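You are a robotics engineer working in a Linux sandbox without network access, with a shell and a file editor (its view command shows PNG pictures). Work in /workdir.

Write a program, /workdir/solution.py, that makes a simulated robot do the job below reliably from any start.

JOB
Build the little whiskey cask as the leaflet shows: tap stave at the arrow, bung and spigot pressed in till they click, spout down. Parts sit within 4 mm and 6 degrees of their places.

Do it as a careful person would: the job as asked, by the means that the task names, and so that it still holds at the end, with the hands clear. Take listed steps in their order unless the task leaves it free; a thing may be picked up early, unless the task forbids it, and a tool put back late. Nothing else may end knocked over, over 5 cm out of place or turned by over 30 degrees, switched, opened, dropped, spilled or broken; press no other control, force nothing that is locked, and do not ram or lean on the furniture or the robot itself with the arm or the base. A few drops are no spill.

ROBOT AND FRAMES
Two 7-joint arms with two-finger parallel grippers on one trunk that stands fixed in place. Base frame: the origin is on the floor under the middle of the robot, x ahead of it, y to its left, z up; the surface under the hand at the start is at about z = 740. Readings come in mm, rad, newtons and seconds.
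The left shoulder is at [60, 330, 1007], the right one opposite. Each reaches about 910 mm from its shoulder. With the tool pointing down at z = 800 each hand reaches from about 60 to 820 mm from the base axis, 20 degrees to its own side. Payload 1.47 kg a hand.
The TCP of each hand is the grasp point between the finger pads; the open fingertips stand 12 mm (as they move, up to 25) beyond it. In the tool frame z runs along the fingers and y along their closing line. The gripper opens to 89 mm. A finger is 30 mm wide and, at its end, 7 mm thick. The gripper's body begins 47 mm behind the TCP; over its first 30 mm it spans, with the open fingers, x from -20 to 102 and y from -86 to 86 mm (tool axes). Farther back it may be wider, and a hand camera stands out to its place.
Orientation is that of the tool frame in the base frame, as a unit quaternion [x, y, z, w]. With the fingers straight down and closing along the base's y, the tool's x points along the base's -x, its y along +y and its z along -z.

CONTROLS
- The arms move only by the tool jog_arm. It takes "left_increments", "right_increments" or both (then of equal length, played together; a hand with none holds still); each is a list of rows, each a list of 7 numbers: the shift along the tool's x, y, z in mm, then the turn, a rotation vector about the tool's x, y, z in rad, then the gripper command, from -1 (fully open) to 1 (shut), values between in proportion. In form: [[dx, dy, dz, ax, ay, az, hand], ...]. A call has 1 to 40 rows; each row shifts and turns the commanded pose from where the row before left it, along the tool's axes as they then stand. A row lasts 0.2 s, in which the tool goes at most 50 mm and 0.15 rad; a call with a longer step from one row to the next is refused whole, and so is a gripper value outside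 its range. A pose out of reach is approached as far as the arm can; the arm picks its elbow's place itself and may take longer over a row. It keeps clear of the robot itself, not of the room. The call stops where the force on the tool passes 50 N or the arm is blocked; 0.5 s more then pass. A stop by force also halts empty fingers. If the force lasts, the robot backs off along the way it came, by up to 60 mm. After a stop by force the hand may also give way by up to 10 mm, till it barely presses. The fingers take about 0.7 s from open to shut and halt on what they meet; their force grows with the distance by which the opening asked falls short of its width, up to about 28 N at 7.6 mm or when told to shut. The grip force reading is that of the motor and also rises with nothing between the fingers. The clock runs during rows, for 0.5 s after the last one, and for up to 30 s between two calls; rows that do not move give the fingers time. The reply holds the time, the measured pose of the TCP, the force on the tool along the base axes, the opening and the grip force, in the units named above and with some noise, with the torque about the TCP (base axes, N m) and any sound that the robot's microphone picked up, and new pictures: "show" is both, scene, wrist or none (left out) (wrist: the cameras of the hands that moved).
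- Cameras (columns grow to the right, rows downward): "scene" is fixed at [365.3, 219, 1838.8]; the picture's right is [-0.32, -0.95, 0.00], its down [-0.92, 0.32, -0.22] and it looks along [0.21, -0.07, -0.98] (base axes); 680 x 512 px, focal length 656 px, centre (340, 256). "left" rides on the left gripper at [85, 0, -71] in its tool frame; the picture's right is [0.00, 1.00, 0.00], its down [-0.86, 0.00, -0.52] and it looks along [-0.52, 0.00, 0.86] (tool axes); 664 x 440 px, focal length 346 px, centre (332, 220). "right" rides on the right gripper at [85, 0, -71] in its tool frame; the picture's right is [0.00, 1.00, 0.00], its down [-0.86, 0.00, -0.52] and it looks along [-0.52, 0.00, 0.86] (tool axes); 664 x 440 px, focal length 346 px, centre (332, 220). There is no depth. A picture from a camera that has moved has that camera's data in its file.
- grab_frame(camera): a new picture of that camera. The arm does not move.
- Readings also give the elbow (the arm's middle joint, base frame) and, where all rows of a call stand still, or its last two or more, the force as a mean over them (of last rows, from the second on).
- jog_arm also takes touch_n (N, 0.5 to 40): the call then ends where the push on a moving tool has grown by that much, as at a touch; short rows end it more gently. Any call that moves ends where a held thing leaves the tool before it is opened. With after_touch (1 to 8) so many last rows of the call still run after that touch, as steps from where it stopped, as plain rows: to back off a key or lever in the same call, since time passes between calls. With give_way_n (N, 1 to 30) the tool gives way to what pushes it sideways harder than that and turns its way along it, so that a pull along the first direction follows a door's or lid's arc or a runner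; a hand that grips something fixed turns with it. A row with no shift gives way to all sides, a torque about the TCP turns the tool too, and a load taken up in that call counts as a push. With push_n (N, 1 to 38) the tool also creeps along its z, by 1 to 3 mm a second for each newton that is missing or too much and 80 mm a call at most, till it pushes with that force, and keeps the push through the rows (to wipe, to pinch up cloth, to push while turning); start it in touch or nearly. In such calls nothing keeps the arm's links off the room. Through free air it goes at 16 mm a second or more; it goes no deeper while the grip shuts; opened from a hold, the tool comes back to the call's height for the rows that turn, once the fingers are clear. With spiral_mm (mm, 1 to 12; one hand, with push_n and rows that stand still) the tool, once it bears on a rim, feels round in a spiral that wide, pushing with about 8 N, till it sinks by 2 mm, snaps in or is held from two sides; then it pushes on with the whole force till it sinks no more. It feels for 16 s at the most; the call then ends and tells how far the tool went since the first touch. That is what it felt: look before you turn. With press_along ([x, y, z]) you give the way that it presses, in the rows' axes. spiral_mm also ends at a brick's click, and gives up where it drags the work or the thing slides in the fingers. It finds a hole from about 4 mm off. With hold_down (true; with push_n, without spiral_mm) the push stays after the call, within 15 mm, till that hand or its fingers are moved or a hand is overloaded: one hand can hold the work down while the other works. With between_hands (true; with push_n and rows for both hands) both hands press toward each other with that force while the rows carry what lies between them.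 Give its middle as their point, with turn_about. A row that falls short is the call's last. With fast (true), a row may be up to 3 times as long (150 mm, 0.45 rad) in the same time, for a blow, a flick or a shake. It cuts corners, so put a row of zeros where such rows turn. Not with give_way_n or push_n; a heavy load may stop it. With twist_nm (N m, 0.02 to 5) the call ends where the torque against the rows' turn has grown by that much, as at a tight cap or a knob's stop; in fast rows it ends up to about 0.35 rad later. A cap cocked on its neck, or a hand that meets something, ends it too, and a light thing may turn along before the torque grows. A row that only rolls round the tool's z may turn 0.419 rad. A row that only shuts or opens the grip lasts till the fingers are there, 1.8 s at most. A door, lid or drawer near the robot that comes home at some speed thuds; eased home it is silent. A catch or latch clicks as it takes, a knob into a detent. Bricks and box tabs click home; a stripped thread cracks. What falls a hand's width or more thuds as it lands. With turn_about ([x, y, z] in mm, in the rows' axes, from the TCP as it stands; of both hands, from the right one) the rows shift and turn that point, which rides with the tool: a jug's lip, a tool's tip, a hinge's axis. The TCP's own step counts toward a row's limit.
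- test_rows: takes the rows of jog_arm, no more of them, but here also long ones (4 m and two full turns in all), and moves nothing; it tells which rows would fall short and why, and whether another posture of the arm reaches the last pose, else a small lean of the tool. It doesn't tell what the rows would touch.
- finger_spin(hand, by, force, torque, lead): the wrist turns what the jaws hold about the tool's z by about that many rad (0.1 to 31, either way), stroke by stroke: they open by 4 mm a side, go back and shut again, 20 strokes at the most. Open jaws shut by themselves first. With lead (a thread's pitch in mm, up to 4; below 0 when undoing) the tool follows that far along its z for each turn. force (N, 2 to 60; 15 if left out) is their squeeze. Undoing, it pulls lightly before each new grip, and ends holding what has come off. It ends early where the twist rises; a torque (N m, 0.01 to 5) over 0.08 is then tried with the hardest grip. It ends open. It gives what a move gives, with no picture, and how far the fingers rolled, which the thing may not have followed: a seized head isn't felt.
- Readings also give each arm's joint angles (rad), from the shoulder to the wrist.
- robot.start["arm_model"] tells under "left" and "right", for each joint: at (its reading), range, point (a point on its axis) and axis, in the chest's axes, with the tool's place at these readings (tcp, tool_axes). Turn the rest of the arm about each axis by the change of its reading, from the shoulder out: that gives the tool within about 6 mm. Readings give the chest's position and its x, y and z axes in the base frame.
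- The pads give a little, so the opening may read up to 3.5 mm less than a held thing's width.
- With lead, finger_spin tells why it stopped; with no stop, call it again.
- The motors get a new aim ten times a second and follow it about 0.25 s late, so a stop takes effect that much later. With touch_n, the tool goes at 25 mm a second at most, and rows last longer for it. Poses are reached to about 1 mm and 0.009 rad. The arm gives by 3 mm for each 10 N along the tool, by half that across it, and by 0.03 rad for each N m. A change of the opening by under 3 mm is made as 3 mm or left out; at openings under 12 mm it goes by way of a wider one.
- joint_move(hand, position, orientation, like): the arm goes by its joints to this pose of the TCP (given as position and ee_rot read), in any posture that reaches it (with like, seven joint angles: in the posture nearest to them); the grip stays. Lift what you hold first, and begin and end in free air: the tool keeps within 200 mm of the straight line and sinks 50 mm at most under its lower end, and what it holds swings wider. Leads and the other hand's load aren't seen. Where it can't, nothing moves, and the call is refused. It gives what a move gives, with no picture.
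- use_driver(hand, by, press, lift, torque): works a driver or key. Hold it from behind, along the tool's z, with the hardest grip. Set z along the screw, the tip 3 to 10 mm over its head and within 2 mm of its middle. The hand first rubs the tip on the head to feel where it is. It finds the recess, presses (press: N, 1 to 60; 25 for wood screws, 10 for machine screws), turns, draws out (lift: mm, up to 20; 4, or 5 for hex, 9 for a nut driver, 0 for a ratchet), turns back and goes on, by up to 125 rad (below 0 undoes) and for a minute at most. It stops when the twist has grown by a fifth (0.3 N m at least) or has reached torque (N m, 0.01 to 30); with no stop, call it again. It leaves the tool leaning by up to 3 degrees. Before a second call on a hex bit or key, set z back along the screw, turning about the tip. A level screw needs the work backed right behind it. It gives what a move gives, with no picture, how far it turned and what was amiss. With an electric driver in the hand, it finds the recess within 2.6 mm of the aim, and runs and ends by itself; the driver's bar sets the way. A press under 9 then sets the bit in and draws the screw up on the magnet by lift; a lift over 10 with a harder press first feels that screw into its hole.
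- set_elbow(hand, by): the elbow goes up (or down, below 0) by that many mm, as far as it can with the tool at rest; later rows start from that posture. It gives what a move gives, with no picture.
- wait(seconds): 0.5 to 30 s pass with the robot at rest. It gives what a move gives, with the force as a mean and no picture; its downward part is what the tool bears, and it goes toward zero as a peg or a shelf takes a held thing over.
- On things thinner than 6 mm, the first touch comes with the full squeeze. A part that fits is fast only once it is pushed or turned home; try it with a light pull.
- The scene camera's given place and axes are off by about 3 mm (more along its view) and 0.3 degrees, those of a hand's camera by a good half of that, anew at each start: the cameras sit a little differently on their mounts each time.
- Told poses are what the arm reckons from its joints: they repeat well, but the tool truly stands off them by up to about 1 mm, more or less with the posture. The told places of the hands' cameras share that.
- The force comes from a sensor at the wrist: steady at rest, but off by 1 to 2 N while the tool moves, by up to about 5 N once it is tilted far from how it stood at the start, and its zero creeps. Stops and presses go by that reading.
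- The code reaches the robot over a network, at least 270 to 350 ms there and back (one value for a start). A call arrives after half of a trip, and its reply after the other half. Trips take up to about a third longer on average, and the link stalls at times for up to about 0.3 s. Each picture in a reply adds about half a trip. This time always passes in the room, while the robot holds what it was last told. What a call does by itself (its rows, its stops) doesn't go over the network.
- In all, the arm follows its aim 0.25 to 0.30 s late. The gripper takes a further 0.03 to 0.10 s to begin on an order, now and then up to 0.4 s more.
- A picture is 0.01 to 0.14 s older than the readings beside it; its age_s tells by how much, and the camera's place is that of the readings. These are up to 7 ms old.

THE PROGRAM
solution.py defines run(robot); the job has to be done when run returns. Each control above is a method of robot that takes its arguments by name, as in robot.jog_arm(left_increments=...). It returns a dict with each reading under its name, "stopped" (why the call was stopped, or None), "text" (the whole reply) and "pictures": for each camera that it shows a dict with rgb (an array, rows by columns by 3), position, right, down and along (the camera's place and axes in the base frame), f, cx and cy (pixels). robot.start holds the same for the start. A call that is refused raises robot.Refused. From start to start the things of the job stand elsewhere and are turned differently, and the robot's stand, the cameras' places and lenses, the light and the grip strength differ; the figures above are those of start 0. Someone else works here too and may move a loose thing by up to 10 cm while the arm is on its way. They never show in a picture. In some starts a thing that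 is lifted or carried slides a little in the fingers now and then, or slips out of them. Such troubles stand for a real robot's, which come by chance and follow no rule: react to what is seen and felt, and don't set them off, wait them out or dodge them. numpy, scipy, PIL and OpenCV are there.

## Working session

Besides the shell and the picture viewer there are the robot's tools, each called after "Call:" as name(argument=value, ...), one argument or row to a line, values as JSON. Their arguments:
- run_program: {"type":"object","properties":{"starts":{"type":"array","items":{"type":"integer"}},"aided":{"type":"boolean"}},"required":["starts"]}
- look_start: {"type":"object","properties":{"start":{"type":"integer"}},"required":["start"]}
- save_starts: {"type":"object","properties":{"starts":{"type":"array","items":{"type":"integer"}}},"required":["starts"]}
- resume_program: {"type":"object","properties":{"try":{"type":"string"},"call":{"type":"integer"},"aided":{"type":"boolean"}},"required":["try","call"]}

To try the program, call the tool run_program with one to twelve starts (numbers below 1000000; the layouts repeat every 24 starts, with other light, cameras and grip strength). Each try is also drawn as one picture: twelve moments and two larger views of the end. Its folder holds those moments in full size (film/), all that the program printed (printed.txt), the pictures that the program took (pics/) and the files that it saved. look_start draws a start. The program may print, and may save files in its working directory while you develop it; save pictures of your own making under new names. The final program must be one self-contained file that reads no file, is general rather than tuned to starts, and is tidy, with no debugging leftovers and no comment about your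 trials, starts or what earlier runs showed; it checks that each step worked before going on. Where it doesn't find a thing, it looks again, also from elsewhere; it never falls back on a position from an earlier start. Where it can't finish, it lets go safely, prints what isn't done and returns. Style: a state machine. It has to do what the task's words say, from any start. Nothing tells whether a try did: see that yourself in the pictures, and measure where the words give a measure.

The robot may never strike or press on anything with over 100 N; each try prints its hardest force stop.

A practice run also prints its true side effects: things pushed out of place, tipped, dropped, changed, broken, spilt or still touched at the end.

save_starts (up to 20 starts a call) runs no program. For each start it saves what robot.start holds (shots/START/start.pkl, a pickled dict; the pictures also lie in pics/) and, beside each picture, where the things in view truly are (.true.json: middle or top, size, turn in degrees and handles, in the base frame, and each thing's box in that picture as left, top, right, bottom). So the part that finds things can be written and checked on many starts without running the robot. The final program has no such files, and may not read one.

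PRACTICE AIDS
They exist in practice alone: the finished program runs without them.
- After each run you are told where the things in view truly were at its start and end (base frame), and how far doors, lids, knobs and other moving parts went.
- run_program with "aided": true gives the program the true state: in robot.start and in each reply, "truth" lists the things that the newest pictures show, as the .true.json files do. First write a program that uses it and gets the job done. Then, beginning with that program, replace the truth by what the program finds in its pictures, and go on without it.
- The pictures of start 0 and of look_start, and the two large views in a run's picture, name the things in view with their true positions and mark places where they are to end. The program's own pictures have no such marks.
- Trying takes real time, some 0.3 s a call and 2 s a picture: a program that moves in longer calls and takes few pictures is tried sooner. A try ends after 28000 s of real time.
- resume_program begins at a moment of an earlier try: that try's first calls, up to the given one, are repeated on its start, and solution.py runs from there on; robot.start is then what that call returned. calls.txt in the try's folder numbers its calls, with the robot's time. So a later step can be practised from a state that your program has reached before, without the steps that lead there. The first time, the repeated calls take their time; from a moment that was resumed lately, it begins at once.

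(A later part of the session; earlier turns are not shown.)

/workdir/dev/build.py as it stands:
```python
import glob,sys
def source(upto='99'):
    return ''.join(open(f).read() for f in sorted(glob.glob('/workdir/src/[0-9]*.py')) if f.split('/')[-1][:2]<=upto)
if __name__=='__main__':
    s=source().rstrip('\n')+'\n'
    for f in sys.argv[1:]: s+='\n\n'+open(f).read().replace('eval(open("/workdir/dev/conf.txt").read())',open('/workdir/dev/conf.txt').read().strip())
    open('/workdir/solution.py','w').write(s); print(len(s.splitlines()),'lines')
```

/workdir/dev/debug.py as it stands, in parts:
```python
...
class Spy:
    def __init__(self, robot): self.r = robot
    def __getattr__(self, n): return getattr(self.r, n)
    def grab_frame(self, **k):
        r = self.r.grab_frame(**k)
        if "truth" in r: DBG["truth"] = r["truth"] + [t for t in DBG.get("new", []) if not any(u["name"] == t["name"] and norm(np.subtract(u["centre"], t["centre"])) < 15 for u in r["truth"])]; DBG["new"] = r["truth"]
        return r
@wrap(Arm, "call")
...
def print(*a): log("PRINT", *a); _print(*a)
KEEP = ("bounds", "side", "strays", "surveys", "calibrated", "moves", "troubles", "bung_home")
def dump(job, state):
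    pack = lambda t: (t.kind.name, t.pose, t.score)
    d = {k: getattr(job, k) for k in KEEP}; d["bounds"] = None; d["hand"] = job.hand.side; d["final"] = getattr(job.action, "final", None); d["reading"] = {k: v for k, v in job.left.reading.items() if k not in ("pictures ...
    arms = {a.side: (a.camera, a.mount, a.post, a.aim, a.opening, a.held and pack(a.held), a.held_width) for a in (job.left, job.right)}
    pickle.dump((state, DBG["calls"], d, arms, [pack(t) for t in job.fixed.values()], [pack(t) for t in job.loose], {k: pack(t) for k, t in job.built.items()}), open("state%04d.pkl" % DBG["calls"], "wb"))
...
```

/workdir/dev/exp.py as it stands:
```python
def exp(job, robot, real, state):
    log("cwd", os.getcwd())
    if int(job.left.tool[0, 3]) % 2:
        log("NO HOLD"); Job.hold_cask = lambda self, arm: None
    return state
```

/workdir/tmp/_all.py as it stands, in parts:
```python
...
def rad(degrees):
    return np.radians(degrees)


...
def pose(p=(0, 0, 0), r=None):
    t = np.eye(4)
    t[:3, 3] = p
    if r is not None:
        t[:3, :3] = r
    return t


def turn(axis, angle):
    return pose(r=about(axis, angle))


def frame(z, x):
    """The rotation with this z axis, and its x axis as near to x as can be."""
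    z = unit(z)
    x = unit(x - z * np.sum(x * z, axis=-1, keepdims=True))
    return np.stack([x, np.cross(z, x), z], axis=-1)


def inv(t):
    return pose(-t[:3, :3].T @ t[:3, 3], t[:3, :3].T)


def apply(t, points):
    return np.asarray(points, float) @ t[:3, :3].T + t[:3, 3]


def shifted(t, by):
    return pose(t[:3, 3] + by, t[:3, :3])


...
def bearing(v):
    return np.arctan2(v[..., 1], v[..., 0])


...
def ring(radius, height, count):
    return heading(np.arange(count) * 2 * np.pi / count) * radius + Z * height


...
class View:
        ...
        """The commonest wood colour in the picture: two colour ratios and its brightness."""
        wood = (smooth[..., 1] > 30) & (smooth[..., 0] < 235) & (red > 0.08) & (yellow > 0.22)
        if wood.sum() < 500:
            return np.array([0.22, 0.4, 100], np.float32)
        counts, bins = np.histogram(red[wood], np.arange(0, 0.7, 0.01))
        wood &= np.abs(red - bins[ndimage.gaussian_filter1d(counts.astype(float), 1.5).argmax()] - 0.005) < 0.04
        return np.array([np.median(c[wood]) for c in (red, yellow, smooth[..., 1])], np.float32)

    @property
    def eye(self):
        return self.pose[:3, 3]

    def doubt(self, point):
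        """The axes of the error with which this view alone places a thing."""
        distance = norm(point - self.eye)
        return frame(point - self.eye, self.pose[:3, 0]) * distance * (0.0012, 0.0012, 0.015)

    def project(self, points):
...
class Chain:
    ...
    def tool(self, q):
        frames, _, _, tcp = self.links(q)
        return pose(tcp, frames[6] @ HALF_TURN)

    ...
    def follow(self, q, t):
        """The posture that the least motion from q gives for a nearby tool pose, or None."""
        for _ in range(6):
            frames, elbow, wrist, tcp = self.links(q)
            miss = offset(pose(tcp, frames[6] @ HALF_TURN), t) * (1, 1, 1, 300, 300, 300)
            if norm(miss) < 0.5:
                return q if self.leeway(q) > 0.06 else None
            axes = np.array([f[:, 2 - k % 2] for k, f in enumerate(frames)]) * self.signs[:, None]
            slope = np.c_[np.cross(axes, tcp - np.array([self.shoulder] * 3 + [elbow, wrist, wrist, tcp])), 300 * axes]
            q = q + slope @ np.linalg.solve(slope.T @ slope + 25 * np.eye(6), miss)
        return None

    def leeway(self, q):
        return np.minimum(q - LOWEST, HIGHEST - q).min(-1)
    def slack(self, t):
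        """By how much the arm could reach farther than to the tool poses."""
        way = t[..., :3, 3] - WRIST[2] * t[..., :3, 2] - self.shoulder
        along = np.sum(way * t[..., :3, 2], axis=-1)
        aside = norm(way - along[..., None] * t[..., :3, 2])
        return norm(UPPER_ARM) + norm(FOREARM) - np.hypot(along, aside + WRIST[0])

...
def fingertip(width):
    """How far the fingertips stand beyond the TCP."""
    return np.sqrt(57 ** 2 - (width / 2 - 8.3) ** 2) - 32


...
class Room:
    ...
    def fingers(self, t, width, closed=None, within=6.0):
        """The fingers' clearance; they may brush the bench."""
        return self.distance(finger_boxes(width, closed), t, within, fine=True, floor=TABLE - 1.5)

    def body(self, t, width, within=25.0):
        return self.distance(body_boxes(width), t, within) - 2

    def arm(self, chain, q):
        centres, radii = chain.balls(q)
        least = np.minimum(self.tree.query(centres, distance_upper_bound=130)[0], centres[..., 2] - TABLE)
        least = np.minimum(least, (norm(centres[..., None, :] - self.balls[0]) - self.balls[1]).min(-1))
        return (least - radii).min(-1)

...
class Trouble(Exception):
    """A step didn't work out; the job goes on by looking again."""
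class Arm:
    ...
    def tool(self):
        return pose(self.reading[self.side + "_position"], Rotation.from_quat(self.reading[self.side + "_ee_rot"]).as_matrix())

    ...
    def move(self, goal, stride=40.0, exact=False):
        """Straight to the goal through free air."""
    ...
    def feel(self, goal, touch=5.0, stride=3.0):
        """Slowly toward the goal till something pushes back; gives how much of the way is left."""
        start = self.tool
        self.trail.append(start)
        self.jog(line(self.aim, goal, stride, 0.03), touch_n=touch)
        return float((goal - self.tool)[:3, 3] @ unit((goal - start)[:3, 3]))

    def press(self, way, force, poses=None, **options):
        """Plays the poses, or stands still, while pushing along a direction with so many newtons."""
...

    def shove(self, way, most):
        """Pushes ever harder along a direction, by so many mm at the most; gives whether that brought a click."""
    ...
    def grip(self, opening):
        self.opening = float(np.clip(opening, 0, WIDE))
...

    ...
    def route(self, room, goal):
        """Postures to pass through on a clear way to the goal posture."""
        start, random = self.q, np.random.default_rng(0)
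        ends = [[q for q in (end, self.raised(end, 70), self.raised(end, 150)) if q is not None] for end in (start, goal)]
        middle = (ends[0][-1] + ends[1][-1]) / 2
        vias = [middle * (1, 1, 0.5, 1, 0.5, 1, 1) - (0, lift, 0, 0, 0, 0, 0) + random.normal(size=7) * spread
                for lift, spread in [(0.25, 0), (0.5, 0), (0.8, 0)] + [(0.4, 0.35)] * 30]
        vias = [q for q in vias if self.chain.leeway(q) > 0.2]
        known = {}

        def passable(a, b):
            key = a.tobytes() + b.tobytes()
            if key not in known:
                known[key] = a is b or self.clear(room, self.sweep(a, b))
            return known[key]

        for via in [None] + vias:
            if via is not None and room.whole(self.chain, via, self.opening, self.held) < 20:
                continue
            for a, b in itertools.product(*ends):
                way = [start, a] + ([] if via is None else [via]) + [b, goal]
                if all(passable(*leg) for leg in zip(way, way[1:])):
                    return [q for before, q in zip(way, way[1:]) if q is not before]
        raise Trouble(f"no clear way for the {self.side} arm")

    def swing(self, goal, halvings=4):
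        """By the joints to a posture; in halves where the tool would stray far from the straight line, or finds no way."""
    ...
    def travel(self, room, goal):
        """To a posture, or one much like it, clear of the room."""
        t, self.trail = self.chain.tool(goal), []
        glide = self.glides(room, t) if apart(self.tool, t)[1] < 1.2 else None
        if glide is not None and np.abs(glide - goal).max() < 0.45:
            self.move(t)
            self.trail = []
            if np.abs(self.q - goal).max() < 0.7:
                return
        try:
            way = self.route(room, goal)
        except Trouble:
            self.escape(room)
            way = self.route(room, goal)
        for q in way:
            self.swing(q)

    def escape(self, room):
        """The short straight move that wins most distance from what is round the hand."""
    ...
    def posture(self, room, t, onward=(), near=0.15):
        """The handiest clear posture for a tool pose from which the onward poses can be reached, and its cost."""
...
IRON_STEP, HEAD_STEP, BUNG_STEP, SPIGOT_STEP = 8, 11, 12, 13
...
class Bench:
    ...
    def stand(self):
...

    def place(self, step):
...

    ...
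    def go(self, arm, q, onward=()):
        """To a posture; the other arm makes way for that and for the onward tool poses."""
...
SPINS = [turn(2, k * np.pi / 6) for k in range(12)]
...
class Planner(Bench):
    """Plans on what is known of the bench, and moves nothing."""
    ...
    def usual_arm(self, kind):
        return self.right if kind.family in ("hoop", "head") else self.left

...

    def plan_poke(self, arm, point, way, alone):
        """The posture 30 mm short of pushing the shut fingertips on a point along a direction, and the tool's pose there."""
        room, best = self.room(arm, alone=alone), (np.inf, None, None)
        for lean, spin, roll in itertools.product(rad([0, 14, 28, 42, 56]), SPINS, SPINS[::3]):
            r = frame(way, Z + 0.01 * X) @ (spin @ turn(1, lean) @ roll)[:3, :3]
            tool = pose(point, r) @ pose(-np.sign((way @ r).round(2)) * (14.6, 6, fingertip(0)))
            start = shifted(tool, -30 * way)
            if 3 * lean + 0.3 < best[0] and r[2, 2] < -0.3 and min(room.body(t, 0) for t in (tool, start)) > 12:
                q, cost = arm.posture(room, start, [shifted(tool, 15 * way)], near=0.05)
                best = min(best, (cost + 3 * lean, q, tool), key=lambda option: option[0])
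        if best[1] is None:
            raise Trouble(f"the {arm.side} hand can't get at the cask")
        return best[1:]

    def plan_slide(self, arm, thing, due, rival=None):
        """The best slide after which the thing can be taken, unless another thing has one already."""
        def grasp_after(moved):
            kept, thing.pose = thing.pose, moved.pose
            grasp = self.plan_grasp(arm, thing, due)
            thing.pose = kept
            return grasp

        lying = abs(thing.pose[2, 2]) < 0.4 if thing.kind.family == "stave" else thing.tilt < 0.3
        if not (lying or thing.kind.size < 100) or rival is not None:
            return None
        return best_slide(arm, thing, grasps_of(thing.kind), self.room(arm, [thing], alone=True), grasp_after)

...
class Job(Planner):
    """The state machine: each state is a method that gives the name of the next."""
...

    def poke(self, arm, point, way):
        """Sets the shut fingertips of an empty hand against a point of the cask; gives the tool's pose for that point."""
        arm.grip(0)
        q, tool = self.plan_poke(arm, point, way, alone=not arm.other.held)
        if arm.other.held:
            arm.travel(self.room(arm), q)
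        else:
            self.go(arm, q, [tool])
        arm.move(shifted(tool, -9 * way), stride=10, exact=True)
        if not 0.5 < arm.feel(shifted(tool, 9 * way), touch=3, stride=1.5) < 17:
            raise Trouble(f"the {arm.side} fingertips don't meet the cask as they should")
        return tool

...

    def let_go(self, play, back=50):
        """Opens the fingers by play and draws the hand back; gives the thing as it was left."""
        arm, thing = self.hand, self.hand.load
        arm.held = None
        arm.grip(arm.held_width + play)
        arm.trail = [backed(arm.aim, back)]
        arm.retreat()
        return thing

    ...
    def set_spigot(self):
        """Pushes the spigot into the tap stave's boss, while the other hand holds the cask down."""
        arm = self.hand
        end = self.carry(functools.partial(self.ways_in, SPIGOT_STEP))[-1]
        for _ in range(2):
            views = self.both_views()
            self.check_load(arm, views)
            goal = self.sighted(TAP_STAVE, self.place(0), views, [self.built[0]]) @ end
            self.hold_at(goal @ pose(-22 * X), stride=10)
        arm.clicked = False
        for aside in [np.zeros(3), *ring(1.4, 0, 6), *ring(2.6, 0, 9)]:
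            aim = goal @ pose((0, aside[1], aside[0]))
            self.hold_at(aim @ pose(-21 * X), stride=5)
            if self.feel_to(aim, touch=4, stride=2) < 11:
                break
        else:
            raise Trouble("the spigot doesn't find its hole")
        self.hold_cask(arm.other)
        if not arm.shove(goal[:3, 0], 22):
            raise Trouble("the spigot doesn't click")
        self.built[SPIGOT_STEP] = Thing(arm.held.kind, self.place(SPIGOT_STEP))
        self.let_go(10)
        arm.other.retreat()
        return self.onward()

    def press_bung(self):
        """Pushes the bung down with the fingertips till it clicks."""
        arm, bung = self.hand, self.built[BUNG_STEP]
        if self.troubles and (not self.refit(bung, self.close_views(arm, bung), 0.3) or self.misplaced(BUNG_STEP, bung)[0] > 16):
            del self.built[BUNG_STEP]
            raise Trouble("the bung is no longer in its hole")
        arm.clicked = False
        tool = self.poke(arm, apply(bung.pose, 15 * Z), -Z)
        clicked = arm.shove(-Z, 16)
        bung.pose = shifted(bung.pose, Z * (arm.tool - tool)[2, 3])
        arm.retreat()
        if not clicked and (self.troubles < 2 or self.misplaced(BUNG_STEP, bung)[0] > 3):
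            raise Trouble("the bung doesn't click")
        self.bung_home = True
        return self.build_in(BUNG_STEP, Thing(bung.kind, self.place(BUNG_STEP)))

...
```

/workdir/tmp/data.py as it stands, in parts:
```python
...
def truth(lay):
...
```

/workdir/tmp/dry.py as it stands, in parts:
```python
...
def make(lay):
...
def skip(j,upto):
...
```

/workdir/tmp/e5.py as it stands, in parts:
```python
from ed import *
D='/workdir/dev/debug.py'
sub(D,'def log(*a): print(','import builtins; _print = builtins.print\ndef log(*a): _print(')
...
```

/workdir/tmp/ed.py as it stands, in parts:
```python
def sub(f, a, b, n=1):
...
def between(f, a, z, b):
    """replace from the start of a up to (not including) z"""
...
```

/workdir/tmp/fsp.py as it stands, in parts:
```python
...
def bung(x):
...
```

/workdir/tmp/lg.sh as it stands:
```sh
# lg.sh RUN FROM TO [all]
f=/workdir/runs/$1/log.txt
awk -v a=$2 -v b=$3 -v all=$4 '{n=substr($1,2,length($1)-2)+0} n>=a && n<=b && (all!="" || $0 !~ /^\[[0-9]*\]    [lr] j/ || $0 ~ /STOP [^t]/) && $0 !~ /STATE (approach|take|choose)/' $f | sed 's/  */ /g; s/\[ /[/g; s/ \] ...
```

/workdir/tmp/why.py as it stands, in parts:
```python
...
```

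```bash
cd /workdir/tmp; cat > w2.py <<'E'
from why import *
j=make(5);skip(j,13);j.bung_home=True
old=Job.hold_cask
def hc(s,arm):
    print('stand',s.stand[:3,3],np.degrees(bearing(s.stand[:3,0])),'left tool',s.left.tool[:3].round(2),s.left.q.round(2))
    for name,point,way in(('top',apply(s.built[BUNG_STEP].pose,15*Z),-Z),('back',apply(s.place(IRON_STEP),(-60.5,0,6)),s.stand[:3,0])):
        room=s.room(arm);C=collections.Counter();G=[]
        for lean,spin,roll in itertools.product(rad([0,14,28,42,56]),SPINS,SPINS[::3]):
            r=frame(way,Z+.01*X)@(spin@turn(1,lean)@roll)[:3,:3];tool=pose(point,r)@pose(-np.sign((way@r).round(2))*(14.6,6,fingertip(0)));start=shifted(tool,-30*way)
            if r[2,2]>=-.3: continue
            g=min(room.body(t,0) for t in(tool,start))
            if g<=12: C['body']+=1;G.append(round(g));continue
            q,c=arm.posture(room,start,[shifted(tool,15*way)]);C['reach' if arm.chain.slack(start)<0 else 'arm' if q is None else 'ok']+=1
        print(name,dict(C),sorted(G)[-3:])
    old(s,arm)
Job.hold_cask=hc
state='choose'
while state not in('inspect','done'):
    j.left.robot.state=state
    try: state=getattr(j,state)()
    except Trouble as e: print(e);break
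E
timeout 300 python3 w2.py
```

```text
stand [617.43  77.03 740.  ] -88.1740744049105 left tool [[  0.03  -1.    -0.   620.13]
 [ -0.99  -0.03   0.14  -7.5 ]
 [ -0.14   0.    -0.99 828.08]] [ 0.61  0.86 -0.05  1.17 -0.08  1.2  -0.93]
top {'body': 224, 'reach': 16} [12, 12, 12]
back {'body': 8, 'reach': 44} [8, 9, 9]
the right hand can't get at the cask
```

```bash
cd /workdir/tmp; python3 - <<'E'
from ed import *
between('75_plan','    def plan_poke(self','    def plan_slide','''    def plan_poke(self, arm, targets):
        """How best to push the shut fingertips on one of the targets (cost, point, direction).

        Gives the posture 30 mm short of it, the tool's pose at it, and the direction.
        """
        room, best = self.room(arm, alone=not arm.other.held), (np.inf,)
        for (extra, point, way), lean, spin, roll in itertools.product(targets, rad([0, 14, 28, 42, 56]), SPINS, SPINS[::3]):
            r = frame(way, Z + 0.01 * X) @ (spin @ turn(1, lean) @ roll)[:3, :3]
            tool = pose(point, r) @ pose(-np.sign((way @ r).round(2)) * (14.6, 6, fingertip(0)))
            start = shifted(tool, -30 * way)
            if extra + 3 * lean + 0.3 < best[0] and r[2, 2] < -0.3 and arm.chain.slack(start) > 0:
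                gap = min(room.body(t, 0) for t in (tool, start))
                if gap > 6 and room.fingers(shifted(tool, -7 * way), 0) > 3:
                    q, cost = arm.posture(room, start, [shifted(tool, 15 * way)], near=0.05)
                    best = min(best, (cost + extra + 3 * lean + 20 / gap - 0.8, q, tool, way), key=lambda option: option[0])
        if best[0] == np.inf:
            raise Trouble(f"the {arm.side} hand can't get at the cask")
        return best[1:]

''')
between('80_job','    def poke(self, arm, point, way):','    def let_go','''    def poke(self, arm, targets):
        """Sets the shut fingertips of an empty hand on one of the targets; gives the tool's planned pose there and the direction."""
        arm.grip(0)
        q, tool, way = self.plan_poke(arm, targets)
        if arm.other.held:
            arm.travel(self.room(arm), q)
        else:
            self.go(arm, q, [tool])
        arm.move(shifted(tool, -9 * way), stride=10, exact=True)
        if not 0.5 < arm.feel(shifted(tool, 9 * way), touch=3, stride=1.5) < 17:
            raise Trouble(f"the {arm.side} fingertips don't meet the cask as they should")
        return tool, way

    def hold_cask(self, arm):
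        """Presses the cask down by its bung or head; where the other arm bars that, stands behind it as a stop."""
        targets = [(0, apply(self.built[BUNG_STEP].pose, 15 * Z), -Z)]
        targets += [(1.5, point, -Z) for point in apply(self.place(HEAD_STEP), ring(40, 14, 8))]
        targets += [(5, apply(self.place(IRON_STEP), (-60.5, 0, 6)), self.stand[:3, 0])]
        if self.poke(arm, targets)[1] @ Z < -0.5:
            for force in (12, 22, 32):
                arm.press(-Z, force, hold_down=True)

''')
sub('80_job','tool = self.poke(arm, apply(bung.pose, 15 * Z), -Z)','tool, _ = self.poke(arm, [(0, apply(bung.pose, 15 * Z), -Z)])')
E
cat > w2.py <<'E'
from why import *
old=Planner.plan_poke
def pp(s,arm,T):
    t0=time.time();r=old(s,arm,T);print(' poke',apply(inv(s.stand),r[1][:3,3]).round(),'lean %.0f'%np.degrees(np.arccos(-r[1][2,2])),r[2],'%.0fs'%(time.time()-t0),end=' ');return r
Planner.plan_poke=pp
for lay in map(int,sys.argv[1:]):
    j=make(lay);skip(j,13);j.bung_home=True;state='choose';print(lay,j.stand[:2,3].round(),'%.0f'%np.degrees(bearing(j.stand[:3,0])),end='')
    while state not in('inspect','done','give_up'):
        j.left.robot.state=state
        try: state=getattr(j,state)()
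        except Trouble as e: print(e);break
    print(flush=True)
E
(timeout 500 python3 w2.py 5 0 1 2 3 4 6 7 8 9 10 11 > dryA.txt & timeout 500 python3 w2.py 12 13 14 15 16 17 18 19 20 21 22 23 > dryB.txt; wait); cat dryA.txt dryB.txt
```

```text
5 [617.  77.] -88the right hand can't get at the cask

0 [524. 126.] 179 poke [ -3.   5. 209.] lean 28 [-0. -0. -1.] 1s 
1 [606.  59.] -180 poke [ -3.   5. 209.] lean 28 [-0. -0. -1.] 1s 
2 [560.  71.] 7 poke [-32. -33. 179.] lean 28 [-0. -0. -1.] 1s 
3 [623.  63.] 180 poke [-28.  28. 180.] lean 14 [-0. -0. -1.] 1s 
4 [599.  57.] 176 poke [ -3.   5. 209.] lean 28 [-0. -0. -1.] 1s 
6 [604.  52.] -179 poke [ -3.   5. 209.] lean 28 [-0. -0. -1.] 1s 
7 [537.  60.] 0 poke [-31. -34. 179.] lean 28 [-0. -0. -1.] 1s 
8 [615.  11.] 175 poke [ -4.   5. 209.] lean 28 [-0. -0. -1.] 1s 
9 [574.  55.] 172 poke [ -0.   0. 209.] lean 0 [-0. -0. -1.] 0s 
10 [575.  82.] 177 poke [ -3.   5. 209.] lean 28 [-0. -0. -1.] 0s 
11 [571. 155.] -177 poke [-28.  28. 180.] lean 14 [-0. -0. -1.] 0s 
12 [605.  60.] -180 poke [ -3.   5. 209.] lean 28 [-0. -0. -1.] 1s 
13 [605.   5.] 177 poke [ -8.  -0. 212.] lean 14 [-0. -0. -1.] 0s 
14 [618.  63.] 168 poke [ -4.   5. 209.] lean 28 [-0. -0. -1.] 0s 
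15 [475. 132.] 1 poke [-40. -28. 177.] lean 42 [-0. -0. -1.] 1s no clear way for the right arm

16 [569.  65.] 177 poke [ -8.  -0. 211.] lean 14 [-0. -0. -1.] 0s 
17 [624.  52.] -177 poke [-28.  28. 180.] lean 14 [-0. -0. -1.] 1s 
18 [560. 120.] 171 poke [ -8.  -1. 211.] lean 14 [-0. -0. -1.] 0s 
19 [606.  60.] -180 poke [ -3.   5. 209.] lean 28 [-0. -0. -1.] 1s 
20 [579.  59.] -170 poke [ -2.   6. 209.] lean 28 [-0. -0. -1.] 1s 
21 [599.  47.] -179 poke [ -0.  -0. 209.] lean 0 [-0. -0. -1.] 0s 
22 [579.  51.] 179 poke [-28.  28. 179.] lean 0 [-0. -0. -1.] 0s 
23 [564. 105.] -4 poke [-33. -39. 177.] lean 42 [-0. -0. -1.] 1s 
```

```bash
cd /workdir/tmp; python3 - <<'E'
from ed import *
between('75_plan','        room, best = self.room(arm, alone=not arm.other.held), (np.inf,)','    def plan_slide','''        room, options = self.room(arm, alone=not arm.other.held), []
        for (extra, point, way), lean, spin, roll in itertools.product(targets, rad([0, 14, 28, 42, 56]), SPINS, SPINS[::3]):
            r = frame(way, Z + 0.01 * X) @ (spin @ turn(1, lean) @ roll)[:3, :3]
            tool = pose(point, r) @ pose(-np.sign((way @ r).round(2)) * (14.6, 6, fingertip(0)))
            start = shifted(tool, -30 * way)
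            if (lean or spin is SPINS[0] or spin is SPINS[1]) and r[2, 2] < -0.3 and arm.chain.slack(start) > 0:
                gap = min(room.body(t, 0) for t in (tool, start))
                if gap > 6 and room.fingers(shifted(tool, -7 * way), 0) > 3:
                    q, cost = arm.posture(room, start, [shifted(tool, 15 * way)], near=0.05)
                    options += [] if q is None else [(cost + extra + 3 * lean + 20 / gap, q, tool, way)]
        for _, q, tool, way in sorted(options, key=lambda option: option[0])[:12]:
            if not arm.other.held or arm.route(room, q) is not None:
                return q, tool, way
        raise Trouble(f"the {arm.side} hand can't get at the cask")

''')
sub('50_move','''        raise Trouble(f"no clear way for the {self.side} arm")

    def swing''','''        return None

    def swing''')
sub('50_move','"""Postures to pass through on a clear way to the goal posture."""','"""Postures to pass through on a clear way to the goal posture, or None."""')
between('50_move','''        try:
            way = self.route(room, goal)''','        for q in way:','''        way = self.route(room, goal)
        if way is None:
            self.escape(room)
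            way = self.route(room, goal)
        if way is None:
            raise Trouble(f"no clear way for the {self.side} arm")
''')
E
python3 - <<'E'
from data import *
print([(l,[round((t['yaw']+270+180)%360-180) for t in truth(l) if 'stand' in t['name']]) for l in range(24)])
E
timeout 300 python3 w2.py 15 23 1
```

```text
[(0, [179]), (1, [-180]), (2, [7]), (3, [-180]), (4, [176]), (5, [-88]), (6, [-179]), (7, [0]), (8, [175]), (9, [172]), (10, [177]), (11, [-177]), (12, [-180]), (13, [177]), (14, [168]), (15, [1]), (16, [177]), (17, [-177]), (18, [171]), (19, [-180]), (20, [-170]), (21, [-179]), (22, [179]), (23, [-4])]
15 [475. 132.] 1 poke [-28. -40. 177.] lean 42 [-0. -0. -1.] 2s 
23 [564. 105.] -4 poke [-33. -39. 177.] lean 42 [-0. -0. -1.] 1s 
1 [606.  59.] -180 poke [ -3.   5. 209.] lean 28 [-0. -0. -1.] 1s 
```

```bash
cd /workdir; bash tmp/sm.sh 022_start316 | tail -12 | cut -c1-250; n=$(grep "STATE set_spigot" runs/022_start316/log.txt | head -1 | sed 's/^\[\([0-9]*\).*/\1/'); echo $n; W=130 bash tmp/lg.sh 022_start316 $((n+12)) $((n+50)) all | head -50; cat tmp/mo.py
```

```text
  [1017] choose: no spigot can be taken
 1046:Lspigot(563,455 t54 c2) =>13 BAD
  [1102] set_spigot: the spigot isn't in its place
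  [1128] choose: no spigot can be taken
  [1151] choose: no spigot can be taken
  [1174] choose: no spigot can be taken
  [1197] choose: no spigot can be taken
  [1220] choose: no spigot can be taken
  [1243] choose: no spigot can be taken
  [1266] choose: no spigot can be taken
  [1266] Not done: spigot
  [1266] END done built 13 real 3491
1052
[1064] l jog_ 12 T [496.9 64.6 828.7] w 16.0 F [-0.1 0.6 2.4] t 2063.8 STOP touch
[1064] feel left 14.7
[1065] l jog_ 4 [513.8 65. 835.2] w 16.0 F [-7.3 3.2 -1.2] t 2082.4 the left tool went since the first touch=[3.6, 1.5, 6.0]
[1066] r jog_ 1 [496.6 -156.4 952.3] w 0.0 F [-1.3 1. 0.2] t 2084.2
[1067] r join 0 [506.5 -365.6 1266.6] w 0.0 F [-1.4 0.8 0.3] t 2087.2
[1068] r join 0 [598.2 57.1 978.7] w 0.0 F [-1.4 0.4 0.4] t 2089.7
[1069] r jog_ 3 [598.7 56.1 958.6] w 0.0 F [-1.2 0.8 1.1] t 2091.4
[1070] r jog_ 1 [598.2 56.6 957.8] w 0.0 F [-1.6 0.8 0.5] t 2092.6
[1071] r jog_ 1 [599.4 56.8 957.3] w 0.0 F [-1.3 0.7 0.6] t 2093.8
[1072] r jog_ 12 T [599.1 57.5 951.6] w 0.0 F [-1.4 1. 0.5] t 2096.2 STOP touch
[1072] feel left 11.9
[1073] r jog_ 4 [599. 58. 950.2] w 0.0 F [-2.2 0.4 11.2] t 2098.1
[1074] r jog_ 4 [599.3 58.8 949.9] w 0.0 F [-4.5 -1.1 21.3] t 2099.9
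[1075] r jog_ 4 [599.4 59.1 949.7] w 0.0 F [-6.6 -2. 31.1] t 2101.7
[1076] l jog_ 1 [514. 63.5 834.9] w 16.0 F [-2.3 2.5 -5.5] t 2102.9
[1077] l jog_ 1 [514.6 63.2 834.9] w 16.0 F [-6.7 3.7 -3.6] t 2104.1
[1078] l jog_ 1 [514.8 63.1 834.9] w 16.0 F [-10.1 4.6 -2.2] t 2105.3
[1079] l jog_ 1 [515. 62.8 835.] w 16.0 F [-15.1 6.4 -0.3] t 2106.7
[1080] l jog_ 1 [515. 62.4 834.8] w 16.0 F [-18.2 7.1 1.] t 2107.9
[1081] l jog_ 1 [515.2 62.2 834.8] w 16.0 F [-22.6 8.3 2.9] t 2109.1
[1082] l jog_ 1 [515.4 61.9 834.7] w 16.0 F [-25.3 8.8 4.1] t 2110.3
[1083] l jog_ 1 [516.2 61.9 834.9] w 16.0 F [-29.4 8.8 5.5] t 2111.5
[1084] l jog_ 1 [517.3 61.6 834.8] w 16.0 F [-29.9 9.2 5.5] t 2112.8
[1085] l jog_ 1 [519.5 61.4 834.8] w 16.0 F [-29.4 8.7 4.] t 2114.0
[1086] l jog_ 1 [521.7 61.2 834.4] w 16.0 F [-29.9 8.9 5.] t 2115.4
[1087] l jog_ 1 [522. 61.1 834.5] w 16.0 F [-33.4 9.7 5.7] t 2116.6
[1088] l jog_ 1 [522.2 61. 834.5] w 16.0 F [-36.1 9.9 6.9] t 2117.8
[1089] l jog_ 1 [522.4 60.6 834.6] w 16.0 F [-40. 10.9 9.3] t 2119.0
[1090] l jog_ 1 [522.6 60.5 834.5] w 16.0 F [-42.5 11.2 12.] t 2120.2
[1091] l jog_ 1 [521.3 61.3 834.5] w 16.0 F [-10.4 3.2 -3.9] t 2121.5
[1092] l jog_ 1 [520.9 61.7 834.7] w 16.0 F [-2.3 1.9 -5.9] t 2122.7
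[1093] l jog_ 1 [520.8 61.9 834.6] w 16.0 F [-0.3 -0.3 -7.6] t 2124.0
[1094] l jog_ 1 [520.7 62.7 836.9] w 25.2 F [0.1 0.2 2.5] t 2126.2
[1095] l jog_ 5 [508.2 61.4 885.5] w 25.2 F [0.1 0.2 2.4] t 2128.2
[1096] r jog_ 3 [598. 55.3 952.6] w 0.0 F [-1.4 0.6 0.] t 2129.9
[1097] r join 0 [527.8 -161. 1175.7] w 0.0 F [-0.9 1. 0.6] t 2135.0
[1098] r join 0 [514.7 -161. 947.6] w 0.0 F [-0.9 0.7 0.4] t 2137.9
[1099] r jog_ 1 [514.7 -161. 947.5] w 88.8 F [-0.9 0.9 0.4] t 2139.8
[1102] refit spigot True 0.40 [542. 61.3 804.7] tilt 11.7 [2.5 0.5 -6.6 -5.6 7.9 3.4] ERR [11. -1.7 -1.3]
[1102] CONFIRM 13 BAD ERR [0.5 -1. -0.8] stand ERR [-1.8 -0.1 -0.2]
[1102] PRINT set_spigot: the spigot isn't in its place
[1102] STATE recover built 13 real 3030
[1102] STATE survey built 13 real 3030
import sys,glob,cv2,numpy as np
run=sys.argv[1];ims=[]
for a in sys.argv[2:]:
    f=glob.glob('/workdir/runs/%s/d%03d_*.jpg'%(run,int(a)))
    if f: im=cv2.imread(f[0]);ims+=[im[:,k:k+560] for k in range(0,im.shape[1],560)]
    else: import pickle;ims.append(cv2.resize((255*(cv2.imdecode(pickle.load(open('/workdir/runs/%s/v%03d.pkl'%(run,int(a)),'rb'))['png'],1)[...,::-1]/255.)**.7).astype(np.uint8),(560,371)))
    cv2.putText(ims[-1],a,(5,20),0,.7,(255,255,255),2)
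sys.path.insert(0,'/workdir/tmp');from data import tile
tile([np.ascontiguousarray(i) for i in ims],3,sc=0.85)
```

```bash
cd /workdir/tmp; python3 - <<'E'
from ed import *
sub('75_plan','''        return self.right if kind.family in ("hoop", "head") else self.left''','''        return {"hoop": self.right, "head": self.right, "spigot": self.spigot_hand}.get(kind.family, self.left)''')
sub('75_plan','''    @property
    def due(self):''','''    def __init__(self, robot):
        super().__init__(robot)
        self.spigot_hand = self.left

    @property
    def due(self):''')
sub('75_plan','''        raise Trouble(f"the {arm.side} hand can't get at the cask")

''','''        return None

    def plan_hold(self, arm):
        """A poke that holds the cask down by its bung or head, or else stands behind it as a stop."""
        targets = [(0, apply(self.built[BUNG_STEP].pose, 15 * Z), -Z)]
        targets += [(1.5, point, -Z) for point in apply(self.place(HEAD_STEP), ring(40, 14, 8))]
        return self.plan_poke(arm, targets + [(5, apply(self.place(IRON_STEP), (-60.5, 0, 6)), self.stand[:3, 0])])

''')
sub('75_plan',"the tool's pose at it, and the direction.","the tool's pose at it, and the direction; or None.")
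between('80_job','    def poke(self, arm, targets):','    def let_go','''    def poke(self, arm, q, tool, way):
        """Sets the shut fingertips of an empty hand against the cask."""
        if arm.other.held:
            arm.travel(self.room(arm), q)
        else:
            self.go(arm, q, [tool])
        arm.move(shifted(tool, -9 * way), stride=10, exact=True)
        if not 0.5 < arm.feel(shifted(tool, 9 * way), touch=3, stride=1.5) < 17:
            raise Trouble(f"the {arm.side} fingertips don't meet the cask as they should")

''')
sub('80_job','''        self.hold_cask(arm.other)
''','''        arm.other.grip(0)
        hold = self.plan_hold(arm.other)
        if hold is None:  # the arms would cross: the spigot waits in its hole while they swap tasks
            self.loose.append(self.let_go(10))
            self.spigot_hand = arm.other
            return "choose"
        self.poke(arm.other, *hold)
        for force in (12, 22, 32) if hold[2] @ Z < -0.5 else ():
            arm.other.press(-Z, force, hold_down=True)
''')
sub('80_job','''        tool, _ = self.poke(arm, [(0, apply(bung.pose, 15 * Z), -Z)])
        clicked = arm.shove(-Z, 16)
        bung.pose = shifted(bung.pose, Z * (arm.tool - tool)[2, 3])''','''        arm.grip(0)
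        push = self.plan_poke(arm, [(0, apply(bung.pose, 15 * Z), -Z)])
        if push is None:
            self.hand = arm.other
            raise Trouble(f"the {arm.side} hand can't get at the bung")
        self.poke(arm, *push)
        clicked = arm.shove(-Z, 16)
        bung.pose = shifted(bung.pose, Z * (arm.tool - push[1])[2, 3])''')
sub('/workdir/dev/debug.py','''dump(job, state)
    except''','''dump(job, state)
    except''')
E
sed -i 's/print(. poke.,apply/r and print(" poke",arm.side,apply/' w2.py
timeout 300 python3 w2.py 5 15 1;  grep -h -B1 -A0 "r jog_ 1 .* w 0.0" /workdir/runs/0{21_start265,21_start303,22_start318}/log.txt | grep "feel left" | tail -5
```

```text
5 [617.  77.] -88 poke left [ -0.  -0. 209.] lean 0 [-0. -0. -1.] 3s 
15 [475. 132.] 1 poke right [-28. -40. 177.] lean 42 [-0. -0. -1.] 2s 
1 [606.  59.] -180 poke right [ -3.   5. 209.] lean 28 [-0. -0. -1.] 1s 
[763] feel left 0.3
[1001] feel left 0.8
```

```bash
cd /workdir; cat dev/conf.txt; python3 dev/build.py dev/debug.py; python3 -c "import solution"; rm -f log.txt
```

```text
dict()
2767 lines
```

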